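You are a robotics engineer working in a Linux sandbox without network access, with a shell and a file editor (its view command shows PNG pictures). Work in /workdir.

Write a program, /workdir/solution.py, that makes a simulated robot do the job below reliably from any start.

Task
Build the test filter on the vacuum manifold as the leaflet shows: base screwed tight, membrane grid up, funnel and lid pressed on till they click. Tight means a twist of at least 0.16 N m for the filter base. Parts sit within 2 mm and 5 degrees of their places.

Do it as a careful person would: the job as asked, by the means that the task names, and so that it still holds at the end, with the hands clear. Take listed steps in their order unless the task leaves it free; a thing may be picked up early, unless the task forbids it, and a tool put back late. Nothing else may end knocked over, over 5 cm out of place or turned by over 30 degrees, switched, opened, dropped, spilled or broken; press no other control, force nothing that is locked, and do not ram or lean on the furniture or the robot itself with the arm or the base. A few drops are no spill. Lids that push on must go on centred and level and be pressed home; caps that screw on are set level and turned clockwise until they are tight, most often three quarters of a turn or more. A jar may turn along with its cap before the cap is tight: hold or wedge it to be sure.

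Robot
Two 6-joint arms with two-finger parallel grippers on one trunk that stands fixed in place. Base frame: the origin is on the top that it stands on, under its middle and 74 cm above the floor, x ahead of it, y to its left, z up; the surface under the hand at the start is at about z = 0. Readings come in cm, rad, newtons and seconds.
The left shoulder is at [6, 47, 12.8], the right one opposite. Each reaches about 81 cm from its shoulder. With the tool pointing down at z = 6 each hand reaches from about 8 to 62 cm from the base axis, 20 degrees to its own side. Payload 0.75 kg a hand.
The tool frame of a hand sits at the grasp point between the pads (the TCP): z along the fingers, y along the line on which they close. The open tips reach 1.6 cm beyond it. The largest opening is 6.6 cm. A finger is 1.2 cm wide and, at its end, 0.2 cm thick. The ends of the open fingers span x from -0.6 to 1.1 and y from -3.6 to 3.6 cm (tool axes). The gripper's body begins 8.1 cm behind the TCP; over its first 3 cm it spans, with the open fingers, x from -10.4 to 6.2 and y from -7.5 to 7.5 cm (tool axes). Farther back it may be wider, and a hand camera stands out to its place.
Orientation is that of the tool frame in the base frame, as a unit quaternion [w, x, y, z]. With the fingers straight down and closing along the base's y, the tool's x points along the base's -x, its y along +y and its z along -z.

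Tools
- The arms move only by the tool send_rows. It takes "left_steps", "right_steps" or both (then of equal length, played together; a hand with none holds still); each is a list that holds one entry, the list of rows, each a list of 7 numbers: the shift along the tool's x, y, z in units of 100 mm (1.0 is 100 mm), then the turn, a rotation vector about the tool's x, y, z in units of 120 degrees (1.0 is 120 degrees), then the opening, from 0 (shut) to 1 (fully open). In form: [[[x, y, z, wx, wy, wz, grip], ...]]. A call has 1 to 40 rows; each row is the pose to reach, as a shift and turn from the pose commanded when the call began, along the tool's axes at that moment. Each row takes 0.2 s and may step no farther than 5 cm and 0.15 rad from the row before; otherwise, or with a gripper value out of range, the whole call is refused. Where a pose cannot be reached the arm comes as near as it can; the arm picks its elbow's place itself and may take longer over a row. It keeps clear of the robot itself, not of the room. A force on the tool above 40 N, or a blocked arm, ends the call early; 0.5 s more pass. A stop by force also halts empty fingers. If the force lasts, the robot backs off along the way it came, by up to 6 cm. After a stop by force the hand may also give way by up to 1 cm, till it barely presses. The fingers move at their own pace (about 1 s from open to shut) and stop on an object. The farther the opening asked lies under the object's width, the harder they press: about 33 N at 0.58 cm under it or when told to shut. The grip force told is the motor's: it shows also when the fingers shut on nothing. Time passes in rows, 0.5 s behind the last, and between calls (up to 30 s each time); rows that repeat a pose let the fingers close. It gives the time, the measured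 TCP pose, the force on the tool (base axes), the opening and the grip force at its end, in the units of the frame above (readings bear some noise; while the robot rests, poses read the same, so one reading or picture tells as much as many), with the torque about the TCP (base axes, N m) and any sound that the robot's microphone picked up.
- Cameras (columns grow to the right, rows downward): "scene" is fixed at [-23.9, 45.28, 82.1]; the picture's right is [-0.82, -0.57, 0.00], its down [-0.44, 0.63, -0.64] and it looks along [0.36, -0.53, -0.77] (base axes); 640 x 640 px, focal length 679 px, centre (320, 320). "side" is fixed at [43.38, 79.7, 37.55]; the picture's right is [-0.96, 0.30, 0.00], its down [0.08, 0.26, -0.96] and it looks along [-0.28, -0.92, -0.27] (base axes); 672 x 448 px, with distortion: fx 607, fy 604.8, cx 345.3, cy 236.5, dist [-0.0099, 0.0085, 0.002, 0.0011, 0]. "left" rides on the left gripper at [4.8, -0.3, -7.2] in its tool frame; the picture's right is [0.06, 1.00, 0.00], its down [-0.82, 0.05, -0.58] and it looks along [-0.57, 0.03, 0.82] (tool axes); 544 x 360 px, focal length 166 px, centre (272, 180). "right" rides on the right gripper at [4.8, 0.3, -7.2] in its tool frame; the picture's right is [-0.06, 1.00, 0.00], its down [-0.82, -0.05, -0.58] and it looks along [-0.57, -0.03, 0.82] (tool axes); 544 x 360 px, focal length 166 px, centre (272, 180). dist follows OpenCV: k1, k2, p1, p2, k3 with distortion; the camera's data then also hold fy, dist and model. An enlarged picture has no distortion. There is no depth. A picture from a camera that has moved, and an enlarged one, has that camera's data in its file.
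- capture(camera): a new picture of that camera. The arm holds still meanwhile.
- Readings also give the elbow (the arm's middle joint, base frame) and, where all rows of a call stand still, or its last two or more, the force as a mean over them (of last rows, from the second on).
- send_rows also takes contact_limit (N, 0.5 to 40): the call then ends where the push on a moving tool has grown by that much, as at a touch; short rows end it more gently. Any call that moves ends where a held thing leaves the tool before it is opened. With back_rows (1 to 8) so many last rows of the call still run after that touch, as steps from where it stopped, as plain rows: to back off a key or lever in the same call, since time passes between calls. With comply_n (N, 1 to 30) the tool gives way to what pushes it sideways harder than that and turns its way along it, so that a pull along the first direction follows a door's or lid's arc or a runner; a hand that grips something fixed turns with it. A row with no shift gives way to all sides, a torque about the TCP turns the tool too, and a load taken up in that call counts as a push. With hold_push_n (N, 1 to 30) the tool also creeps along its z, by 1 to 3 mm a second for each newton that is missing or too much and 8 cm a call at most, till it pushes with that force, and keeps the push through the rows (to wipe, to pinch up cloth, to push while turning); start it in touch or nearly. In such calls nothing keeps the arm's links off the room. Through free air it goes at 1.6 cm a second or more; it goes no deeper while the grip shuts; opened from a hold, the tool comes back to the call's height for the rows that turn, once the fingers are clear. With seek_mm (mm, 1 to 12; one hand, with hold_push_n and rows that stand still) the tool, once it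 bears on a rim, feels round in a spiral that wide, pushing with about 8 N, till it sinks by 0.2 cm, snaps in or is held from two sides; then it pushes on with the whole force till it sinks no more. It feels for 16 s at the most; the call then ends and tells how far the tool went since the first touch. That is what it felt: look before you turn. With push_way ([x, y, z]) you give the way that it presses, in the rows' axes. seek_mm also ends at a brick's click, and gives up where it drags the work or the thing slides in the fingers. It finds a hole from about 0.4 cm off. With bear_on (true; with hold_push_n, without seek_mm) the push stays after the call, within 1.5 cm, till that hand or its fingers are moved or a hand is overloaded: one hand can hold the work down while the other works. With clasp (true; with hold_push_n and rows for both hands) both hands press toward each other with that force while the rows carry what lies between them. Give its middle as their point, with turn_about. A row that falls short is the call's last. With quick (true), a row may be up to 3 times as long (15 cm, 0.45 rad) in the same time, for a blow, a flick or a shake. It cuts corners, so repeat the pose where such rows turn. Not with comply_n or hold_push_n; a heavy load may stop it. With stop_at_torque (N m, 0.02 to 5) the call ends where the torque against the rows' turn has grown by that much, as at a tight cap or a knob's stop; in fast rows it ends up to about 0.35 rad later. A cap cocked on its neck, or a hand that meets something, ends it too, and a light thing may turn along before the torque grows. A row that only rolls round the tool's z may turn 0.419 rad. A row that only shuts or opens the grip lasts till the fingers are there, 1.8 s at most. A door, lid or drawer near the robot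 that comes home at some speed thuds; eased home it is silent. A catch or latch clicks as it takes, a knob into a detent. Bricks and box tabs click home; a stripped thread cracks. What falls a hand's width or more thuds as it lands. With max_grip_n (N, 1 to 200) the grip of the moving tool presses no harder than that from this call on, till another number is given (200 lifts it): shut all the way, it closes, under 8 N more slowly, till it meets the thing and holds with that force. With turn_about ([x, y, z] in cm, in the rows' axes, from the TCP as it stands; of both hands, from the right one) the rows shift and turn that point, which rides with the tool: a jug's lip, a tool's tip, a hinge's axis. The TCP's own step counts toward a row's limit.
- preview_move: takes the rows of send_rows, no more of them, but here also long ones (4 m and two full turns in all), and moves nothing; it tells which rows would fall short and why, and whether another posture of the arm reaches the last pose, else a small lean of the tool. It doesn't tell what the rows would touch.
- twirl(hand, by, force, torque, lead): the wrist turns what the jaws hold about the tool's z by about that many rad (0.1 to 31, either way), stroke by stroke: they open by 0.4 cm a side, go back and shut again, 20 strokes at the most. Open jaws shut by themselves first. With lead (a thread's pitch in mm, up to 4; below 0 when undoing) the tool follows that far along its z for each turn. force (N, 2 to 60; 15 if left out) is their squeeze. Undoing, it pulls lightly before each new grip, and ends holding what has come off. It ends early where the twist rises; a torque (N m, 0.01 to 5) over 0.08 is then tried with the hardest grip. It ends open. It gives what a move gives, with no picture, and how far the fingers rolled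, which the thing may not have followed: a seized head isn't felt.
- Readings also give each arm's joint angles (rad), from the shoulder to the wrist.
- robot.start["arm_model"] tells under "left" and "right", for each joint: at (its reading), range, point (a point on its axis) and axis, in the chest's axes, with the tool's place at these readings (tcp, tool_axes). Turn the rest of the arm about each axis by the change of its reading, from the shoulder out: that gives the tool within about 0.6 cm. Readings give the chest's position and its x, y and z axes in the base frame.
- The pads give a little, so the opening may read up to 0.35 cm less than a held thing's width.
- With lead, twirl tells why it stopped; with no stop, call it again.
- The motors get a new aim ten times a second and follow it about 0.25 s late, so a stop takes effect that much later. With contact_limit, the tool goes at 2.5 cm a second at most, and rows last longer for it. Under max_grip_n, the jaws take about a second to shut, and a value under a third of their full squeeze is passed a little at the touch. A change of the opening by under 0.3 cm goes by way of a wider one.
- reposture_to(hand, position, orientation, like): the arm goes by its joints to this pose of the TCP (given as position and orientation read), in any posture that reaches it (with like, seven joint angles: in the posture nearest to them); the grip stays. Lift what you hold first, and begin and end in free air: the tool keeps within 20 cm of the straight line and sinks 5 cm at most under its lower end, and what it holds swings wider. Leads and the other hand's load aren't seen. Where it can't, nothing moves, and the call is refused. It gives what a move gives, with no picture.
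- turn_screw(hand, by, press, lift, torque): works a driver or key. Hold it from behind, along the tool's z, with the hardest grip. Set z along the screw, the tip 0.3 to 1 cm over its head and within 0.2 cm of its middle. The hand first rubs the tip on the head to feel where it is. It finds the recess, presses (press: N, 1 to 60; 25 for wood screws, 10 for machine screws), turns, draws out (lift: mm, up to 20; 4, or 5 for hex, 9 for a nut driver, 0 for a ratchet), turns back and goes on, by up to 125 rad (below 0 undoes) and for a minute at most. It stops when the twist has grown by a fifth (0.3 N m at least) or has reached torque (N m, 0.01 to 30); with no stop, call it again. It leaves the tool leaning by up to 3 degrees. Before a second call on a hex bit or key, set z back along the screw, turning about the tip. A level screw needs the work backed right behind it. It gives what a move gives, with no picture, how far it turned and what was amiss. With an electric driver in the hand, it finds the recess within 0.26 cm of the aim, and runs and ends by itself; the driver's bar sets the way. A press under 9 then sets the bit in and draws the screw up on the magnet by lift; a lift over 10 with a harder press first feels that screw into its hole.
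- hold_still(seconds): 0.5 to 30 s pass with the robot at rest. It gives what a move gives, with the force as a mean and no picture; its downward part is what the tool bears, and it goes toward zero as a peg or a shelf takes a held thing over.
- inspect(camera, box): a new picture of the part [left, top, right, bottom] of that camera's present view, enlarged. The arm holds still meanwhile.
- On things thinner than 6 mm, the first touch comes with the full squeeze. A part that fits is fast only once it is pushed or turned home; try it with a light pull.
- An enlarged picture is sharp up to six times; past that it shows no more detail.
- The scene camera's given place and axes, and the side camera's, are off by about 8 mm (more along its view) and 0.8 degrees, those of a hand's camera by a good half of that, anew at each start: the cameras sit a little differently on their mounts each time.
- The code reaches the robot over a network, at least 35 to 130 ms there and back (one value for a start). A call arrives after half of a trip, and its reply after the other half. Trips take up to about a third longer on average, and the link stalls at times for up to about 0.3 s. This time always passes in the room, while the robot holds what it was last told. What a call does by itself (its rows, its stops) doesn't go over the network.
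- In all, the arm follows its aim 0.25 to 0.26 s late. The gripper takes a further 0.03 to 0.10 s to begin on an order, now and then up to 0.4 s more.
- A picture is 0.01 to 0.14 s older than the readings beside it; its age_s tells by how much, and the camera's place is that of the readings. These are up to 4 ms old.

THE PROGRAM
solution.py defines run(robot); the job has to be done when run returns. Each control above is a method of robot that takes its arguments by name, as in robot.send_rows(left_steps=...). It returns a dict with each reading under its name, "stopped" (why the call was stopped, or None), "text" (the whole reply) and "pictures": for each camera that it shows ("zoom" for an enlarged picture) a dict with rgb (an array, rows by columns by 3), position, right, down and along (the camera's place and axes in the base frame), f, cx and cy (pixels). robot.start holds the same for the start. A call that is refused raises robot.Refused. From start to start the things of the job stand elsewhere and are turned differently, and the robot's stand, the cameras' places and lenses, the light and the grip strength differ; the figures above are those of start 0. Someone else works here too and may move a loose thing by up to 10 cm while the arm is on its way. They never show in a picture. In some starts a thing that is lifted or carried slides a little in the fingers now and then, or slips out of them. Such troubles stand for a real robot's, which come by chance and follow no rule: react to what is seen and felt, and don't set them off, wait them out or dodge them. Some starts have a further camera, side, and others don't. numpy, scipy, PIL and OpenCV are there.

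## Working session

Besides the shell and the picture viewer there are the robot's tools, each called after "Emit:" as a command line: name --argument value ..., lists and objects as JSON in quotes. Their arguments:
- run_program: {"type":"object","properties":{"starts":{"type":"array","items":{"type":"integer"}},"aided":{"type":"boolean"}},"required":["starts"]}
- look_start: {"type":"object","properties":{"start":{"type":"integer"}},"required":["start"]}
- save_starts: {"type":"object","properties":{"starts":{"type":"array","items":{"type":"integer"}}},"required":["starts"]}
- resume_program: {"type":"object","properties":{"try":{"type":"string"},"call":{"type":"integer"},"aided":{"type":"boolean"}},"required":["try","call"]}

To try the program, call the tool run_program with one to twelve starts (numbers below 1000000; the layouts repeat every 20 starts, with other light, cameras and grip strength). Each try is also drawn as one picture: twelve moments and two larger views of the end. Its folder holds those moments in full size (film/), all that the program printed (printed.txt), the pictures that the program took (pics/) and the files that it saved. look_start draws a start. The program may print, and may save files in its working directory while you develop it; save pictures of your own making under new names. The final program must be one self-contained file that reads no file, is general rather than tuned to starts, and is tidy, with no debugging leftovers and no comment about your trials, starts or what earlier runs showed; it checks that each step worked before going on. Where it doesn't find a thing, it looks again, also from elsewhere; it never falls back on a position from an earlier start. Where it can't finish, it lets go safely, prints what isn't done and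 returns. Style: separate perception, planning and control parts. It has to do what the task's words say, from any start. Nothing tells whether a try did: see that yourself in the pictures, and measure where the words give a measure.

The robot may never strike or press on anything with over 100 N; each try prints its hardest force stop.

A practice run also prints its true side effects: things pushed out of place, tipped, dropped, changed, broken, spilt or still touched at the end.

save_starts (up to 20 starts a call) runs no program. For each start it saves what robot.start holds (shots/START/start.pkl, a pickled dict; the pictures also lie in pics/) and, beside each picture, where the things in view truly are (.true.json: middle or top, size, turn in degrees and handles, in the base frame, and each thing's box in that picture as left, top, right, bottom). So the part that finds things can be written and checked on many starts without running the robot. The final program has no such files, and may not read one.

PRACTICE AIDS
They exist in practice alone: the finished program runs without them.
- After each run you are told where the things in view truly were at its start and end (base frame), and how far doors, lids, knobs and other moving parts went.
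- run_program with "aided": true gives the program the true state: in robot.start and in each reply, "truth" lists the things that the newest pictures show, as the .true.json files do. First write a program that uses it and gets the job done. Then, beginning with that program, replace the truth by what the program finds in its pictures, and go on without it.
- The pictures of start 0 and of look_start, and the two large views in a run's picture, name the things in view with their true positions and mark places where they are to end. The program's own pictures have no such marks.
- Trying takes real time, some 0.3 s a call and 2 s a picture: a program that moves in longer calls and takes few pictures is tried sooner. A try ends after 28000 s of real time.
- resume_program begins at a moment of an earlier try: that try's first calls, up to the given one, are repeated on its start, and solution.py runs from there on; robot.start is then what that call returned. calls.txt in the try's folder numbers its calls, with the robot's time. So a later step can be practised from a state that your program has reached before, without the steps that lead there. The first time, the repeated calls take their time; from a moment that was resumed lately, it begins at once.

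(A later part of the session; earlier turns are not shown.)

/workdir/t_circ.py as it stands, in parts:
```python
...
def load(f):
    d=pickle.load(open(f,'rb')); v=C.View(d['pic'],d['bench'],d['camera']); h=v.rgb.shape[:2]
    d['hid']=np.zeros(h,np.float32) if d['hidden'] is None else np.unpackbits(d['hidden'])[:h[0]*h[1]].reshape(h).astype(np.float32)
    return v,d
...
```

```bash
cd /workdir; cat src/g_job.py
```

```text
# ======================================================================================
# Control: the job
# ======================================================================================

LOOKOUTS = (((22, 32), 45), ((24, 20), -140), ((20, 12), 100), ((26, 26), -40))    # place and roll (degrees)
TIGHT = 0.22                # N m
SWING = 1.35                # of the wrist to either side, when it turns the base
PUSHES = (4, 7, 10, 13, 16, 20, 25)
PUSHED_IN = (BASE, FUNNEL)  # the other parts sink into their seats by themselves
SNAPS = {FUNNEL: 1, LID: 2}
ATTEMPTS = 12


@dataclass
class Load:
    arm: Arm
    part: Part
    hold: np.ndarray
    resting: bool = True        # it would stay where it is if the fingers opened

    @property
    def pose(self):
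        return self.arm.pose @ inverse(self.hold)


class Job:
    def __init__(self, robot):
        self.link = Link(robot)
        self.arms = {hand: Arm(self.link, hand) for hand in FEET}
        self.builder = None                 # the arm nearer to the manifold
        self.bench = Bench()
        self.scene_shift = np.eye(4)        # corrects the scene camera's place
        self.load = None

    # ---- finding things ---------------------------------------------------------------

    def scene(self, picture=None):
        picture = picture or self.link.call("capture", camera="scene")["pictures"]["scene"]
        return View(picture, bench_colour(picture["rgb"]), self.scene_shift @ camera_pose(picture))

    def nearer_arm(self, pose):
        return self.arms["left" if pose[1, 3] > 0 else "right"]

    def prepare(self):
        """Parks the arms, measures their cameras, and finds the manifold, the easel and the parts."""
        for arm in self.arms.values():
            arm.follow([make_pose((-4, 0, 4)) @ arm.pose, arm.home])
            if not arm.calibrate():
                raise Trouble(f"the {arm.hand} camera does not show the fingertips")
        bench, view = self.bench, self.scene()
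        manifold, easel = search_manifold(view), search_easel(view)
        bench.easel, guess = easel_blocks(easel), manifold
        for _ in range(3):
            self.builder = arm = self.nearer_arm(guess)
            self.clear_away(arm)
            self.travel(arm, pointing_down(guess[:3, 3] * (1, 1, 0) + (1, 0, 21), 0))
            close_view = arm.look()
            fit = arm.measure_manifold(search_manifold(close_view), bench.built, 2.0)
            guess = fit.pose
            if fit.support > 0.7 and self.nearer_arm(guess) is arm:
                break
        else:
            raise Trouble("the manifold was not found")
        shift = (guess[:3, 3] - manifold[:3, 3]) * (1, 1, 0)
        self.scene_shift = make_pose(shift * (np.linalg.norm(shift) < 7))
        bench.manifold, bench.easel = guess, easel_blocks(self.scene_shift @ easel)
        view.camera = self.scene_shift @ view.camera
        bench.note_parts(view)
        bench.note_parts(self.scene(self.link.start["pictures"]["scene"]))
        bench.note_parts(close_view, guess[:3, 3])

    def locate(self, part):
        """Where a loose part lies; if that is not known, looks from above and then with each hand."""
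        bench = self.bench
        bench.note_parts(self.scene())
        if part not in bench.spots:
            self.clear_away()
            bench.note_parts(self.scene())
        for (x, y), roll in LOOKOUTS:
            for hand, side in (("left", 1), ("right", -1)):
                if part not in bench.spots:
                    arm, place = self.arms[hand], np.array([x, side * y, 22.0])
                    self.clear_away(arm)
                    self.travel(arm, pointing_down(place, bearing(hand, place) - side * np.radians(roll)))
                    bench.note_parts(arm.look())
        if part not in bench.spots:
            bench.misses = []
            bench.loose.remove(part)
            raise Trouble("it was not found on the bench")
        return bench.spots[part]

    def measure_seat(self, part, search=0.6):
        fit = self.builder.measure_manifold(self.bench.manifold, self.bench.built, search, self.load)
        if fit.support < 0.6:
            raise Trouble("the manifold is not seen clearly")
        self.bench.manifold = fit.pose
        return self.bench.seat(part)

    def measure_hold(self):
        """Measures how the carried part lies in the fingers now."""
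        load = self.load
        fit = load.arm.measure_part(load.part, load.pose, 0.3, 0.03, 0.6)
        if fit.support < 0.4 or load.arm.width < load.part.grip[0] - 0.8:
            raise Trouble("it is not in the fingers as it was")
        load.hold = inverse(fit.pose) @ load.arm.pose
        return load.hold

    def find_on_stack(self, part):
        """The part's pose, if it lies on or about its seat."""
        arm = self.builder
        lookout = tool_pose(self.bench.seat(part), 0, raised(plain_hold(part), part.height - part.grip[1] + 2))
        if aside(arm.pose, lookout) > 1.5:
            self.clear_away(arm)
            self.travel(arm, lookout)
        elif abs(yaw_of(arm.pose)) > 0.1:
            arm.follow([halfway(arm.hand, arm.pose, lookout, lookout[:3, 3]), lookout])
        seat = self.measure_seat(part, 1.2)
        for search in (1.2, 3.0):
            fit = arm.measure_part(part, seat, 0.7, 0.1, search)
            if fit.support > 0.5:
                return fit.pose
        return None

    # ---- moving about -----------------------------------------------------------------

    def find_route(self, arm, goal, onward=(), tries=8):
        points, lowest = gripper_points(arm.width), FUNNEL.height + TIP + 2
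        if self.load and self.load.arm is arm:
            points = np.vstack([points, apply(inverse(self.load.hold), part_body(self.load.part)[::3])])
            if all(part in self.bench.spots for part in self.bench.loose):
                lowest = self.load.hold[2, 3] + 3
        for route in route_choices(arm.hand, arm.pose, goal, self.bench.blocks(), points, lowest)[:tries]:
            objection = arm.preview(route + list(onward))
            if not objection:
                return route
            if onward and "no clear posture" in objection:
                break
        return None

    def travel(self, arm, goal):
        route = self.find_route(arm, goal, tries=20)
        if route is None:
            raise Trouble(f"the {arm.hand} arm has no clear route")
        arm.follow(route, 2.0 if self.load else 3.5)

    def clear_away(self, keep=None):
        for arm in self.arms.values():
            if arm is not keep and aside(arm.pose, arm.home) > 4:
                self.travel(arm, arm.home)

    def go_over(self, arm, part, spot, holds, height):
        """Brings the tool over a spot where it can come down with one of the holds; gives heading and hold."""
        self.clear_away(arm)
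        for _, yaw, hold in stance_choices(arm.hand, spot, holds, self.bench.blocks(part)):
            down = tool_pose(upright(spot), yaw, hold)
            above = raised(down, min(height, ceiling(arm.hand, spot) + 1 - down[2, 3]))
            route = self.find_route(arm, above, [down, raised(down, -0.5)])
            if route:
                arm.follow(route, 2.0 if self.load else 3.5)
                return yaw, hold
        return None

    # ---- picking up and putting down --------------------------------------------------

    def grasp(self, arm, part, pose, yaw, hold):
        """Comes down round a part that is in view, and grips it."""
        def aim():
            nonlocal pose
            fit = arm.measure_part(part, pose, 0.5, 0.03, 0.6)
            if fit.support < 0.45:
                raise Trouble("it is not seen clearly")
            pose = fit.pose
            return tool_pose(pose, yaw, hold)

        clear, goal = part.height - part.grip[1], tool_pose(pose, yaw, hold)
        if arm.pose[2, 3] - goal[2, 3] > clear + 3:
            arm.follow([over(goal, arm.pose, clear + 2)], 0.7)
        arm.guide(aim, [clear + 0.7] + [clear - 1.3] * (clear > 2) + [0.0], 0.08)
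        arm.grip(0)
        if abs(arm.width - part.grip[0] + 0.15) > 0.4:
            raise Trouble("the fingers have missed it")
        self.load = Load(arm, part, inverse(pose) @ arm.pose)

    def pick_up(self, part):
        bench, spot = self.bench, self.locate(part)
        arm = self.builder
        if ceiling(arm.hand, spot) < part.height + 6:
            arm = max(self.arms.values(), key=lambda arm: ceiling(arm.hand, spot))
        arm.grip(part.grip[0] + 2.4)
        holds = [plain_hold(part, slant) for slant in np.radians([0, 10, -10, 20, -20])]
        stance = self.go_over(arm, part, spot, holds, part.height - part.grip[1] + 6)
        if stance is None or part not in bench.note_parts(arm.look(), spot):
            bench.strike_out(part)
            raise Trouble("it is not to be had where it was seen")
        if np.linalg.norm(bench.spots[part] - spot) > 2.5:
            raise Trouble("it has been moved")
        fit = arm.measure_part(part, upright(bench.spots.pop(part)), (1.5, 1.5, 0.3), 0.05, 1.0)
        self.grasp(arm, part, fit.pose, *stance)
        bench.loose.remove(part)
        bench.misses = []
        self.lift(2)
        self.measure_hold()

    def lift(self, height):
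        self.load.resting = False
        self.load.arm.settle(raised(self.load.arm.pose, height), 0.3, 0.5, 0.8)

    def release(self):
        """Opens the fingers and draws them straight up, clear of the part."""
        arm, part, self.load = self.load.arm, self.load.part, None
        arm.grip(part.grip[0] + 2.4)
        arm.settle(raised(arm.pose, part.height - part.grip[1] + 1.5), 0.2, 0.6)

    def put_down(self):
        """Stands the carried part on a free spot that the building arm reaches."""
        arm, part = self.load.arm, self.load.part
        for spot in free_spots(part, {arm.hand, self.builder.hand}, self.bench.blocks())[:6]:
            stance = self.go_over(arm, part, spot, [self.load.hold], 3)
            if stance:
                break
        else:
            raise Trouble("there is no room to put it down")
        arm.settle(tool_pose(upright(spot + UP * 0.8), stance[0], self.load.hold), 0.3, 0.3, 1.0)
        arm.push(2)
        self.bench.loose.append(part)
        self.bench.spots[part] = spot
        self.release()

    def let_go(self):
        if self.load and self.load.resting:
            self.release()
        elif self.load:
            self.put_down()

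    # ---- building ---------------------------------------------------------------------

    def take(self, part):
        """Gets a good hold on the part with the building arm, wherever it is."""
        if not self.load and part not in self.bench.loose:
            pose = self.find_on_stack(part)
            if pose is None:
                self.bench.loose.append(part)
            else:
                return self.grasp(self.builder, part, pose, 0, plain_hold(part))
        for _ in range(4):
            if not self.load:
                self.pick_up(part)
            if self.load.arm is self.builder and lean(self.load.hold) < 0.07:
                return
            self.put_down()
        raise Trouble("the building arm gets no level hold on it")

    def misfit(self):
        """The carried part's pose, as seen from its seat."""
        self.measure_hold()
        return inverse(self.measure_seat(self.load.part)) @ self.load.pose

    def has_entered(self):
        misfit = self.misfit()
        return np.hypot(*misfit[:2, 3]) < 0.3 and misfit[2, 3] < self.load.part.entry - 0.12

    def set_on(self):
        """Lowers the carried part, centred and level, into its seat."""
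        load, arm, part = self.load, self.load.arm, self.load.part

        def aim():
            # Low over the base, the disc's mirroring side cannot be told from the recess.
            if part is not DISC or load.pose[2, 3] > self.bench.seat(part)[2, 3] + 1.0:
                self.measure_hold()
            return tool_pose(self.measure_seat(part) @ make_pose(UP * part.entry), 0, load.hold)

        if aside(load.pose, self.bench.seat(part)) > 1.5:
            self.lift(0)
            self.clear_away(arm)
            self.travel(arm, tool_pose(self.bench.seat(part) @ make_pose(UP * (part.entry + 3)), 0, load.hold))
            self.measure_seat(part, 2.0)
        elif part in PUSHED_IN and self.has_entered():
            return
        else:
            self.lift(1.5)
        goal = arm.guide(aim, (1.0, 0.25), 0.05)
        arm.settle(raised(goal, -min(part.entry - 0.15, 0.45)), 0.08, 0.12, 0.2, 0.9)
        if part in PUSHED_IN:
            arm.push(3)
            if not self.has_entered():
                arm.push(4, seek_mm=3)
                if not self.has_entered():
                    raise Trouble("it has not entered its seat")
        elif aside(arm.pose, aim()) > 0.25:
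            raise Trouble("it has strayed from its seat")
        load.resting = True

    def stroke(self, way):
        """Grips the base anew and turns it, clockwise (1) or back (-1); tells how far it has gone."""
        arm = self.builder
        arm.grip(OPENING)
        arm.roll(yaw_of(arm.pose) - way * SWING, 0.3)
        arm.grip(0)
        if arm.width < BASE.grip[0] - 0.8:
            raise Trouble("it is not in the fingers as it was")
        start = yaw_of(arm.pose)
        arm.roll(2 * way * SWING, 0.07, stop_at_torque=TIGHT if way > 0 else 3 * TIGHT)
        return abs(yaw_of(arm.pose) - start)

    def screw_tight(self):
        """Screws the base down till a new stroke is stopped at once; takes it off again if it jams."""
        arm = self.builder
        arm.roll(SWING, 0.07, stop_at_torque=TIGHT)
        for strokes in range(1, 15):
            if self.stroke(1) < 0.4:
                arm.grip(OPENING)
                arm.roll(yaw_of(arm.pose), 0.3)
                arm.grip(0)
                if self.misfit()[2, 3] < 0.35:
                    return
                for _ in range(strokes):
                    self.stroke(-1)
                break
        self.lift(1.5)
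        raise Trouble("it does not go down its thread")

    def press_home(self, part):
        """Presses harder and harder, till the snap fits up to that part have been heard."""
        for force in PUSHES:
            if self.link.snaps < SNAPS[part]:
                self.builder.push(force)

    def press_lid(self):
        """Presses on the knob with the fingertips: a gripped lid tears the funnel loose as it snaps."""
        arm, pose = self.builder, self.check_place(LID, 0.45)
        arm.grip(0)
        arm.settle(tool_pose(pose, 0, pointing_down((0.1, 0, LID.height + TIP + 0.2), 0)), 0.08, 0.15)
        self.press_home(LID)
        arm.settle(raised(arm.pose, 1.5), 0.3, 0.5)
        arm.grip(OPENING)

    def check_place(self, part, proud=0.2):
        """Looks that the part sits centred and level, and at most so far proud of its seat; gives its pose."""
        pose = self.find_on_stack(part)
        if pose is None:
            raise Trouble("it is not on its seat")
        misfit = inverse(self.bench.seat(part)) @ pose
        self.placed(misfit)
        if np.hypot(*misfit[:2, 3]) > 0.22 or not -0.3 < misfit[2, 3] < proud or lean(misfit) > 0.085:
            raise Trouble("it does not sit right")
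        return pose

    def placed(self, misfit):
        pass

    def install(self, part):
        self.take(part)
        self.set_on()
        if part is BASE:
            self.screw_tight()
        elif part is FUNNEL:
            self.press_home(part)
        self.release()
        if part is LID:
            self.press_lid()
        self.check_place(part)
        if self.link.snaps < SNAPS.get(part, 0):
            raise Trouble("it has not clicked")

    def recover(self, part):
        """After a step has failed: notes a lost part, and draws empty fingers back from the bench."""
        if self.load:
            arm = self.load.arm
            arm.grip(0)
            if arm.width > part.grip[0] - 0.8:
                return
            self.load = None
            if aside(arm.pose, self.bench.manifold) > 6:
                self.bench.loose.append(part)
        for arm in self.arms.values():
            if arm.opening < 0.5 or arm.pose[2, 3] < 12:
                arm.grip(OPENING)
                arm.settle(raised(arm.pose, 3), 0.3, 0.6)
                arm.follow([raised(arm.pose, 3)])
                self.bench.note_parts(arm.look(), arm.pose[:3, 3])

    def build(self):
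        self.prepare()
        for part in PARTS:
            for attempt in range(ATTEMPTS):
                try:
                    if attempt % 3 == 0:
                        self.let_go()
                    self.install(part)
                    break
                except Trouble as trouble:
                    print(f"{part.name}: {trouble}")
                    self.recover(part)
            else:
                raise Trouble(f"the {part.name} could not be fitted")
            self.bench.built.append(part)

    def finish(self):
        """Lets go of what is carried, and parks both arms."""
        self.let_go()
        self.clear_away()


def run(robot):
    job = Job(robot)
    for stage in (job.build, job.finish):
        try:
            stage()
        except Trouble as trouble:
            print(f"Stopped: {trouble}.")
    missing = [part.name for part in PARTS if part not in job.bench.built]
    print(f"Not done: {', '.join(missing)}." if missing else "The filter is built.")
```

```bash
cd /workdir; cat dev.py hooks.py; cat lg; cat exp5.py
```

```text
"""dev-only hooks: logs every call and saves every fit with an overlay"""
import pickle, cv2, numpy as np, os, sys, time
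np.set_printoptions(precision=2, suppress=True, linewidth=170)
OUT=open('log.txt','a'); N=[0]; CALL=[0]; TRUTH={}
def pr(*a): print(f'[{CALL[0]}]',*a,file=OUT,flush=True)
def tr(part):
    t=TRUTH.get(part.name.split()[-1]); return '' if t is None else f"T{t['centre'][:2]} z{t['foot_top_z'][0]} tilt{t['tilt']} yaw{t['yaw']}"
KEYS=('position','orientation','ft_force','mean force','ft_torque','width','grip_force','joint angles','elbow')
class Spy:
    def __init__(s,r): s._r=r; s.start=r.start; s.Refused=r.Refused; s._t(r.start)
    def _t(s,r):
        for t in r.get('truth') or []: TRUTH[t['name'].split()[-1]]=t
    def __getattr__(s,n):
        def f(**k):
            r=getattr(s._r,n)(**k); CALL[0]+=1; s._t(r)
            ex=[l for l in r['text'].split('\n') if not l.startswith(('time','chest','left joints','right joints','every row','stops so far','stopped')) and not l.split(':')[0].endswith(KEYS)]
            o={a:b for a,b in k.items() if 'steps' not in a and a not in('contact_limit','push_way')}
            if n=='preview_move':
                if ex: pr('preview',ex[0][22:100])
            elif n in('inspect','capture'):
                if 'heard' in r['text']: pr(n,[l for l in ex if 'heard' in l])
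            else:
                h='left' if 'left_steps' in k or k.get('hand')=='left' else 'right'
                if ex or r['stopped'] or o: pr('CALL',n if n!='send_rows' else '',o or '',('STOP '+r['stopped']) if r['stopped'] else '',[e[:120] for e in ex] or '',*[r.get(f'{h}_{x}','') for x in('position','ft_force','ft_torque','width')])
                else: pr('      .',h[0],len(k[h+'_steps'][0]),*[r.get(f'{h}_{x}','') for x in('position','ft_force','ft_torque','width')])
            return r
        return f
def hook(G):
    fit=G['fit_shape']
    def fit_shape(view,shape,guess,shift,tilt,search=0.0,hidden=None,**k):
        F=fit(view,shape,guess,shift,tilt,search,hidden,**k); N[0]+=1; fr=sys._getframe(1); part=fr.f_locals.get('part')
        what=part.name.split()[-1] if part else fr.f_code.co_name.split('_')[-1]
        name=f'f{N[0]:03d}_{what}_{fr.f_back.f_code.co_name}'; img=cv2.resize(view.rgb[:,:,::-1],None,fx=2,fy=2,interpolation=cv2.INTER_CUBIC)
        cs=shape(G['apply'](G['inverse'](F.pose),view.camera[:3,3]))
        for c in cs:
            U=view.project(G['apply'](F.pose,c.points)); H=view.sample(hidden,U) if hidden is not None else 0*U[:,0]
            for u,h in zip(U,H):
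                if np.all(abs(u)<1e4): cv2.circle(img,tuple(int(x) for x in np.round(((u+0.5)*2-0.5)*16)),24,(255,255,0) if h>.5 else (0,0,255),-1,cv2.LINE_AA,4)
        cv2.putText(img,f'{F.support:.2f} {F.count}',(5,60),0,1,(0,255,255),2); cv2.imwrite(name+'.jpg',img,[cv2.IMWRITE_JPEG_QUALITY,80])
        arm=fr.f_locals.get('self')
        pickle.dump(dict(pic=view.picture,bench=view.bench,camera=view.camera,guess=guess,pose=F.pose,hidden=None if hidden is None else np.packbits(hidden>.5),args=(shift,tilt,search),truth=dict(TRUTH),call=CALL[0],support=F.support,tool=getattr(arm,'pose',None),hand=getattr(arm,'hand',None),width=getattr(arm,'width',None)),open(name+'.pk','wb'))
        pr('  ',name,f'sup {F.support:.2f} n {F.count}','pos',F.pose[:3,3],'d',F.pose[:3,3]-guess[:3,3],'tilt',np.degrees(G['turn_between'](G['UP'],F.pose[:3,2]))[:2].round(1),tr(part) if part else '')
        return F
    G['fit_shape']=fit_shape
    init=G['View'].__init__
    def vinit(s,picture,bench,camera=None): init(s,picture,bench,camera); s.picture=picture; s.bench=bench
    G['View'].__init__=vinit
    def wrap(cls,name,after=None,before=None):
        f=getattr(G.get(cls),name,None)
        if f is None: return
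        def g(s,*a,**k):
            c=CALL[0]
            if before: before(s,*a,**k)
            try: r=f(s,*a,**k)
            except G['Trouble'] as t:
                if not getattr(t,'seen',0): t.seen=1; pr('!!!',name,t)
                raise
            if after: after(s,r,CALL[0]-c,*a,**k)
            return r
        setattr(G[cls],name,g)
    deg=lambda P:np.degrees(P[:2,2]).round(1)
    wrap('Arm','settle',lambda s,r,n,goal,*a,**k:pr('   settle',n,'err mm',(G['offset'](goal,s.pose)[:3]*10).round(1),'deg %.1f'%np.degrees(np.linalg.norm(G['offset'](goal,s.pose)[3:]))))
    cur=[None]
    def begin(s,p): cur[0]=p; pr('=====',p.name,tr(p))
    wrap('Job','install',before=begin)
    wrap('Job','go_over',lambda s,r,n,arm,part,spot,*a:pr('over',arm.hand,spot,r and 'yaw %.0f lean %.0f'%(np.degrees(r[0]),np.degrees(G['lean'](r[1]))),n,'calls'))
    wrap('Job','measure_hold',lambda s,r,n,*a,**k:pr('   hold',G['inverse'](s.load.hold)[:3,3],deg(G['inverse'](s.load.hold)),s.load.arm.width))
    wrap('Job','misfit',lambda s,r,n,*a:pr('misfit',r[:3,3],deg(r),tr(s.load.part)))
    wrap('Job','placed',lambda s,r,n,m:pr('PLACED',m[:3,3],deg(m),'snaps',s.link.snaps,tr(cur[0])))
    wrap('Bench','note_parts',lambda s,r,n,*a:pr('seen',{p.name.split()[-1]:x[:2].round(1).tolist() for p,x in r.items()}))
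    for n in('stroke','put_down','set_on','recover','grasp','release','prepare','finish'): wrap('Job',n,before=lambda s,*a,n=n,**k:pr(n))
    run=G['run']
    def run2(robot):
        t=time.time(); c=time.process_time()
        try: run(Spy(robot))
        finally: pr('END real %.0f cpu %.0f'%(time.time()-t,time.process_time()-c))
    G['run']=run2


import sys; sys.path.insert(0,'/workdir')
import dev; dev.hook(globals())
#!/bin/bash
# brief log: ./lg runs/NNN_startS [extra-regex]
grep -aE "=====|!!!|PLACED|heard|STOP|END|put_down|twirl|${2:-zzzz}" $1/log.txt | cut -c1-${W:-170}
import sys; sys.path.insert(0,"/workdir")
def _exp():
    import dev
    inst=Job.install; call=Link.call; S=[]
    def spy(s,name,**k):
        r=call(s,name,**k); S.extend(re.findall("snap|click|pop|thud"," ".join(re.findall("heard:.*",r["text"])))); return r
    Link.call=spy
    def T(job,tag):
        job.link.call("capture",camera=job.builder.hand); job.link.call("capture",camera="scene")
        z=[dev.TRUTH[k]['foot_top_z'][0] for k in('funnel','lid')]; s=list(S); S.clear()
        dev.pr('EXP',tag,s,z); return s,z
    def fix(job):
        arm=job.builder; arm.grip(OPENING)
        goal=tool_pose(job.bench.seat(FUNNEL),0,plain_hold(FUNNEL))
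        arm.settle(raised(goal,0.3),0.08,0.2); arm.grip(0); arm.push(7)
        arm.grip(OPENING); arm.settle(raised(arm.pose,6.5),0.2,0.6); T(job,'fix')
    def press(job,v,top=13):
        arm=job.builder; pose=job.find_on_stack(LID)
        h=1.05 if v=='flat' else LID.height
        arm.grip(4.0 if v=='flat' else 0)
        over_=tool_pose(pose,0,pointing_down((0.1,0,h+TIP+0.35),0))
        arm.settle(over_,0.08,0.15)
        if v=='tap':
            for d in(0.8,1.3,1.8,2.3,2.8,3.3):
                if S: break
                p=arm.pose; arm.send([raised(p,-d),raised(p,-d),raised(p,0.5),p],p); dev.pr('tap',d); arm.settle(over_,0.08,0.2)
        else:
            for f in PUSHES:
                if f<=top and not(S and v!='again'): arm.push(f)
        arm.settle(raised(arm.pose,3 if v=='flat' else 1.5),0.3,0.5); arm.grip(OPENING)
        return T(job,'press '+v)
    def install(job,part):
        if part is BASE and not hasattr(job,'V'): job.V=int(abs(dev.TRUTH['lid']['yaw']))%2
        if part is not LID: return inst(job,part)
        arm=job.builder
        job.take(part); job.set_on(); job.release(); S.clear()
        for cycle in range(4):
            s,z=press(job,('tap','flat')[(job.V+cycle)%2],25)
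            if 'pop' in s: fix(job)
            if cycle==0:
                for _ in range(2):
                    s,z=press(job,'again',20)
                    if 'pop' in s: fix(job)
            pose=job.find_on_stack(LID); goal=tool_pose(pose,0,plain_hold(LID))
            for g in ((1,3,6,12) if cycle==0 else ())+(200,):
                arm.grip(4); arm.settle(goal,0.08,0.15); arm.opening=0; arm.send([arm.pose]*8,arm.pose,max_grip_n=g)
                z0=arm.pose
                try:
                    for i in range(6):
                        if arm.pose[2,3]<z0[2,3]+1.2 and not S: arm.follow([raised(arm.pose,0.6)])
                except Trouble: pass
                s,z=T(job,f'pull {g} rose {arm.pose[2,3]-z0[2,3]:.1f} w {arm.width}')
                if s or z[1]>17.75: break
                arm.grip(4); arm.settle(raised(goal,1.5),0.2,0.3)
            if z[1]>17.9: arm.settle(raised(z0,0.2),0.08,0.15,0.2,0.9)
            arm.opening=1; arm.send([arm.pose]*3,arm.pose,max_grip_n=200); arm.settle(raised(arm.pose,3),0.2,0.6)
            s2,z2=T(job,'back')
            if z[1]-z[0]<6.9:
                press(job,'again',7); fix(job); return
    Job.install=install
_exp()
```

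View /workdir/start0/pics/000_scene.png

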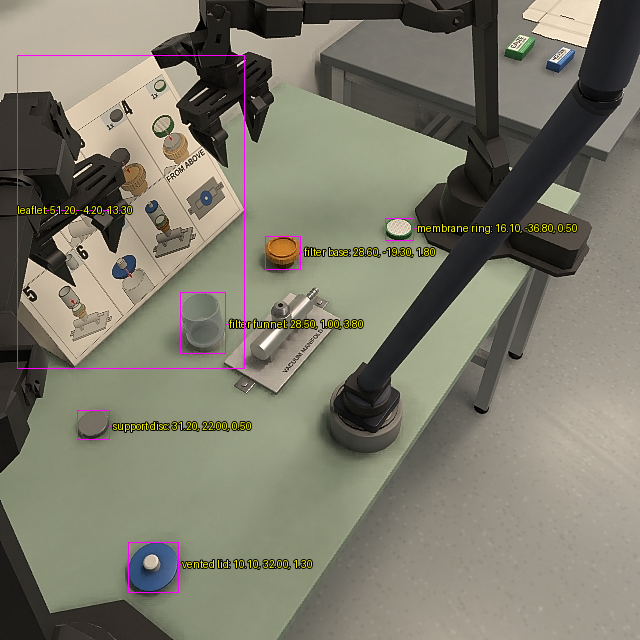

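```bash
cd /workdir; grep -ah "heard" runs/021_start*/log.txt | cut -c1-200 | head -50; echo; grep -aE "tap|EXP|heard" runs/022_start24/log.txt | cut -c1-200 | head -40
```

```text
[392] CALL  {'hold_push_n': 25}  ['heard: snap'] [18.02, -4.53, 16.66] [-1.4, -1.6, 28.7] [-1.09, 0.11, 0.09] 5.62
[541] CALL  {'hold_push_n': 7}  ['heard: snap'] [17.86, -4.56, 21.94] [0.5, 1.7, 8.7] [-0.01, -0.02, -0.01] 0.01
[475] CALL  {'hold_push_n': 4}  ['heard: snap'] [18.41, -5.1, 16.73] [2.6, 6.4, 6.6] [-0.4, 0.05, 0.04] 5.65
[609] CALL  {'hold_push_n': 13}  ['heard: snap, pop'] [18.37, -5.07, 20.67] [-0.4, 7.6, 20.1] [-0.39, 0.05, -0.04] 1.69
[666] CALL    ['heard: snap'] [18.79, -5.1, 16.87] [-1.8, -4.9, 0.0] [0.27, -0.09, 0.03] 5.64
[380] CALL  {'hold_push_n': 4}  ['heard: snap'] [12.25, 5.6, 16.36] [1.2, -9.4, 12.4] [0.59, 0.0, -0.04] 5.63
[514] CALL  {'hold_push_n': 4}  ['heard: snap, pop'] [12.16, 5.53, 21.34] [0.7, -0.7, 8.1] [-0.01, 0.06, 0.0] 0.01
[585] CALL    ['heard: snap'] [11.9, 5.52, 16.47] [0.7, -4.1, 11.3] [0.25, -0.02, -0.02] 5.61
[444] CALL  {'hold_push_n': 3}  ['heard: snap'] [18.73, -5.08, 17.49] [-0.4, 4.4, 11.5] [-0.88, -0.05, -0.04] 5.68
[565] CALL  {'hold_push_n': 13}  ['heard: snap, pop'] [18.82, -5.11, 20.91] [0.9, 7.4, 17.8] [-0.47, 0.2, -0.05] 1.67
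[617] CALL    ['heard: snap'] [18.98, -5.15, 17.39] [3.2, 8.1, 3.8] [-0.66, 0.03, -0.18] 5.68
[447] CALL  {'hold_push_n': 3}  ['heard: snap'] [12.07, 4.65, 16.74] [1.8, -6.6, 17.9] [0.84, 0.19, 0.08] 5.62
[590] CALL  {'hold_push_n': 7}  ['heard: snap'] [12.0, 4.63, 20.65] [-0.8, -0.2, 6.7] [-0.12, 0.08, -0.02] 1.66
[444] CALL  {'hold_push_n': 3}  ['heard: snap'] [18.63, 5.63, 16.38] [2.0, -6.2, 17.0] [0.52, 0.01, -0.04] 5.66
[519] CALL  {'hold_push_n': 10}  ['heard: snap'] [18.65, 5.65, 20.25] [3.5, -7.8, 15.7] [0.56, 0.15, 0.02] 1.64
[521] CALL    ['heard: pop'] [18.46, 5.65, 20.18] [0.6, -2.5, 11.1] [0.04, 0.13, 0.0] 4.11
[579] CALL    ['heard: snap'] [18.72, 5.72, 16.71] [-0.7, -6.0, 9.1] [0.63, 0.01, 0.09] 5.69
[359] CALL   STOP stopped in row 11 (left hand): the held thing left the tool; the commanded pose is now the measured one ['heard: thud'] [9.58, 12.95, 23.95] [0.4, -4.0, 5.0] [0.25, 0.08, -0.01] 0.0
[510] CALL  {'hold_push_n': 13}  ['heard: snap'] [18.19, 5.08, 17.04] [0.2, 3.8, 12.8] [-0.13, -0.13, -0.03] 5.7
[596] CALL  {'hold_push_n': 4}  ['heard: snap, pop'] [18.04, 5.1, 22.1] [0.4, 3.1, 5.4] [-0.2, 0.03, -0.03] 0.0
[664] CALL    ['heard: snap'] [17.81, 5.14, 17.53] [-3.3, 9.8, 2.8] [-0.52, -0.06, 0.0] 5.73
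[455] CALL  {'hold_push_n': 3}  ['heard: snap'] [12.37, 5.13, 16.84] [0.9, -4.5, 17.2] [0.69, 0.12, 0.0] 5.68
[597] CALL  {'hold_push_n': 10}  ['heard: snap, pop'] [12.34, 5.13, 21.87] [2.1, -7.6, 15.2] [0.31, 0.15, 0.04] 0.0
[669] CALL    ['heard: snap'] [12.46, 5.15, 16.98] [-1.2, 0.4, 6.1] [0.08, -0.18, 0.04] 5.7
[389] CALL  {'hold_push_n': 3}  ['heard: snap'] [18.53, -5.0, 16.5] [1.4, 0.2, 11.0] [-0.36, 0.09, -0.02] 5.67
[546] CALL  {'hold_push_n': 4}  ['heard: snap, pop'] [18.78, -4.97, 21.42] [-1.6, -2.6, 2.4] [0.19, -0.11, 0.0] 0.01
[621] CALL    ['heard: snap'] [18.65, -4.97, 16.81] [-0.9, -1.1, -0.2] [-0.07, 0.09, 0.01] 5.69
[482] CALL  {'hold_push_n': 3}  ['heard: snap'] [17.83, -4.22, 16.79] [1.4, 4.8, 12.8] [-0.57, 0.07, -0.03] 5.6
[604] CALL    ['heard: snap'] [18.07, -4.35, 21.83] [-1.5, -4.5, -4.3] [0.21, -0.14, -0.02] 0.0

[487] CALL  {'hold_push_n': 4}  ['heard: snap'] [18.67, 5.19, 16.57] [2.6, -9.0, 7.2] [0.91, 0.01, 0.01] 5.7
[569] CALL    ['heard: snap'] [18.55, 5.3, 21.87] [-1.8, 4.4, -1.3] [0.12, 0.0, -0.02] 0.0
[569] tap 0.8
[586] EXP press tap ['snap'] [10.7, 17.5]
[602] CALL    ['heard: pop'] [18.47, 5.32, 21.48] [-0.8, 5.7, 10.0] [-0.36, 0.07, -0.04] 0.01
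[614] EXP press again ['pop'] [10.7, 17.5]
[634] CALL    ['heard: snap'] [18.5, 5.11, 16.63] [1.3, -2.8, 8.8] [-0.11, 0.02, 0.01] 5.69
[654] EXP fix ['snap'] [10.7, 17.5]
[669] CALL  {'hold_push_n': 4}  ['heard: pop'] [18.61, 5.06, 21.48] [-1.3, 5.2, 1.9] [-0.22, -0.1, 0.02] 0.0
[687] EXP press again ['pop'] [10.7, 17.5]
[705] CALL    ['heard: snap'] [18.51, 5.14, 16.82] [1.2, 1.8, 9.0] [-0.05, 0.12, -0.01] 5.69
[725] EXP fix ['snap'] [10.7, 17.5]
[738] CALL  {'max_grip_n': 1}  ['heard: pop'] [18.6, 5.11, 20.25] [-0.5, 2.8, 0.8] [-0.07, -0.06, -0.04] 1.75
[740] EXP pull 1 rose 0.0 w 1.75 ['pop'] [10.7, 17.5]
[749] EXP back [] [10.7, 17.5]
[764] EXP press again [] [10.9, 17.7]
[782] CALL  {'hold_push_n': 7}  ['heard: snap'] [18.57, 5.17, 16.79] [0.2, -4.2, 8.1] [0.45, 0.06, 0.0] 5.69
[801] EXP fix ['snap'] [10.7, 17.5]
```

```bash
cd /workdir; python3 - <<'E'
import pickle,numpy as np
s=pickle.load(open('shots/0/start.pkl','rb'))
print(s.keys())
m=s['arm_model']['left']
print(m if not isinstance(m,dict) else {k:v for k,v in m.items()})
E
```

```text
dict_keys(['stopped', 'text', 'time', 'left_position', 'left_orientation', 'left_ft_force', 'left_ft_torque', 'left_width', 'left_grip_force', 'left_joint angles', 'left_elbow', 'right_position', 'right_orientation', 'right_ft_force', 'right_ft_torque', 'right_width', 'right_grip_force', 'right_joint angles', 'right_elbow', 'chest position', 'chest axes', 'pictures', 'arm_model'])
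{'at': [0.89884, 0.27489, 0.0, 1.13499, -0.00052, 1.74428, 0.89727], 'range': [[-3.05433, 3.05433], [-1.81514, 1.22173], [0.0, 0.0], [0.03491, 3.10669], [-3.05433, 3.05433], [-1.8326, 2.19911], [-3.05433, 3.05433]], 'point': [[6.0, 47.0, -4.8], [6.0, 47.0, 0.0], [6.0, 47.0, 0.0], [14.64, 36.14, 27.26], [26.93, 20.69, 30.47], [33.07, 12.97, 32.07], [33.0, 13.07, 21.59]], 'axis': [[0.0, 0.0, -1.0], [0.7826, 0.6226, 0.0], [0.0, 0.0, 0.0], [0.7826, 0.6226, 0.0], [-0.6145, 0.7724, -0.1602], [0.7825, 0.6226, 0.0005], [0.0074, -0.0101, 0.9999]], 'slides': [False, False, False, False, False, False, False], 'tcp': [32.93, 13.17, 12.09], 'tool_axes': [[-1.0, 0.0006, 0.0066], [0.0007, 0.9999, 0.0101], [-0.0066, 0.0101, -0.9999]]}
```

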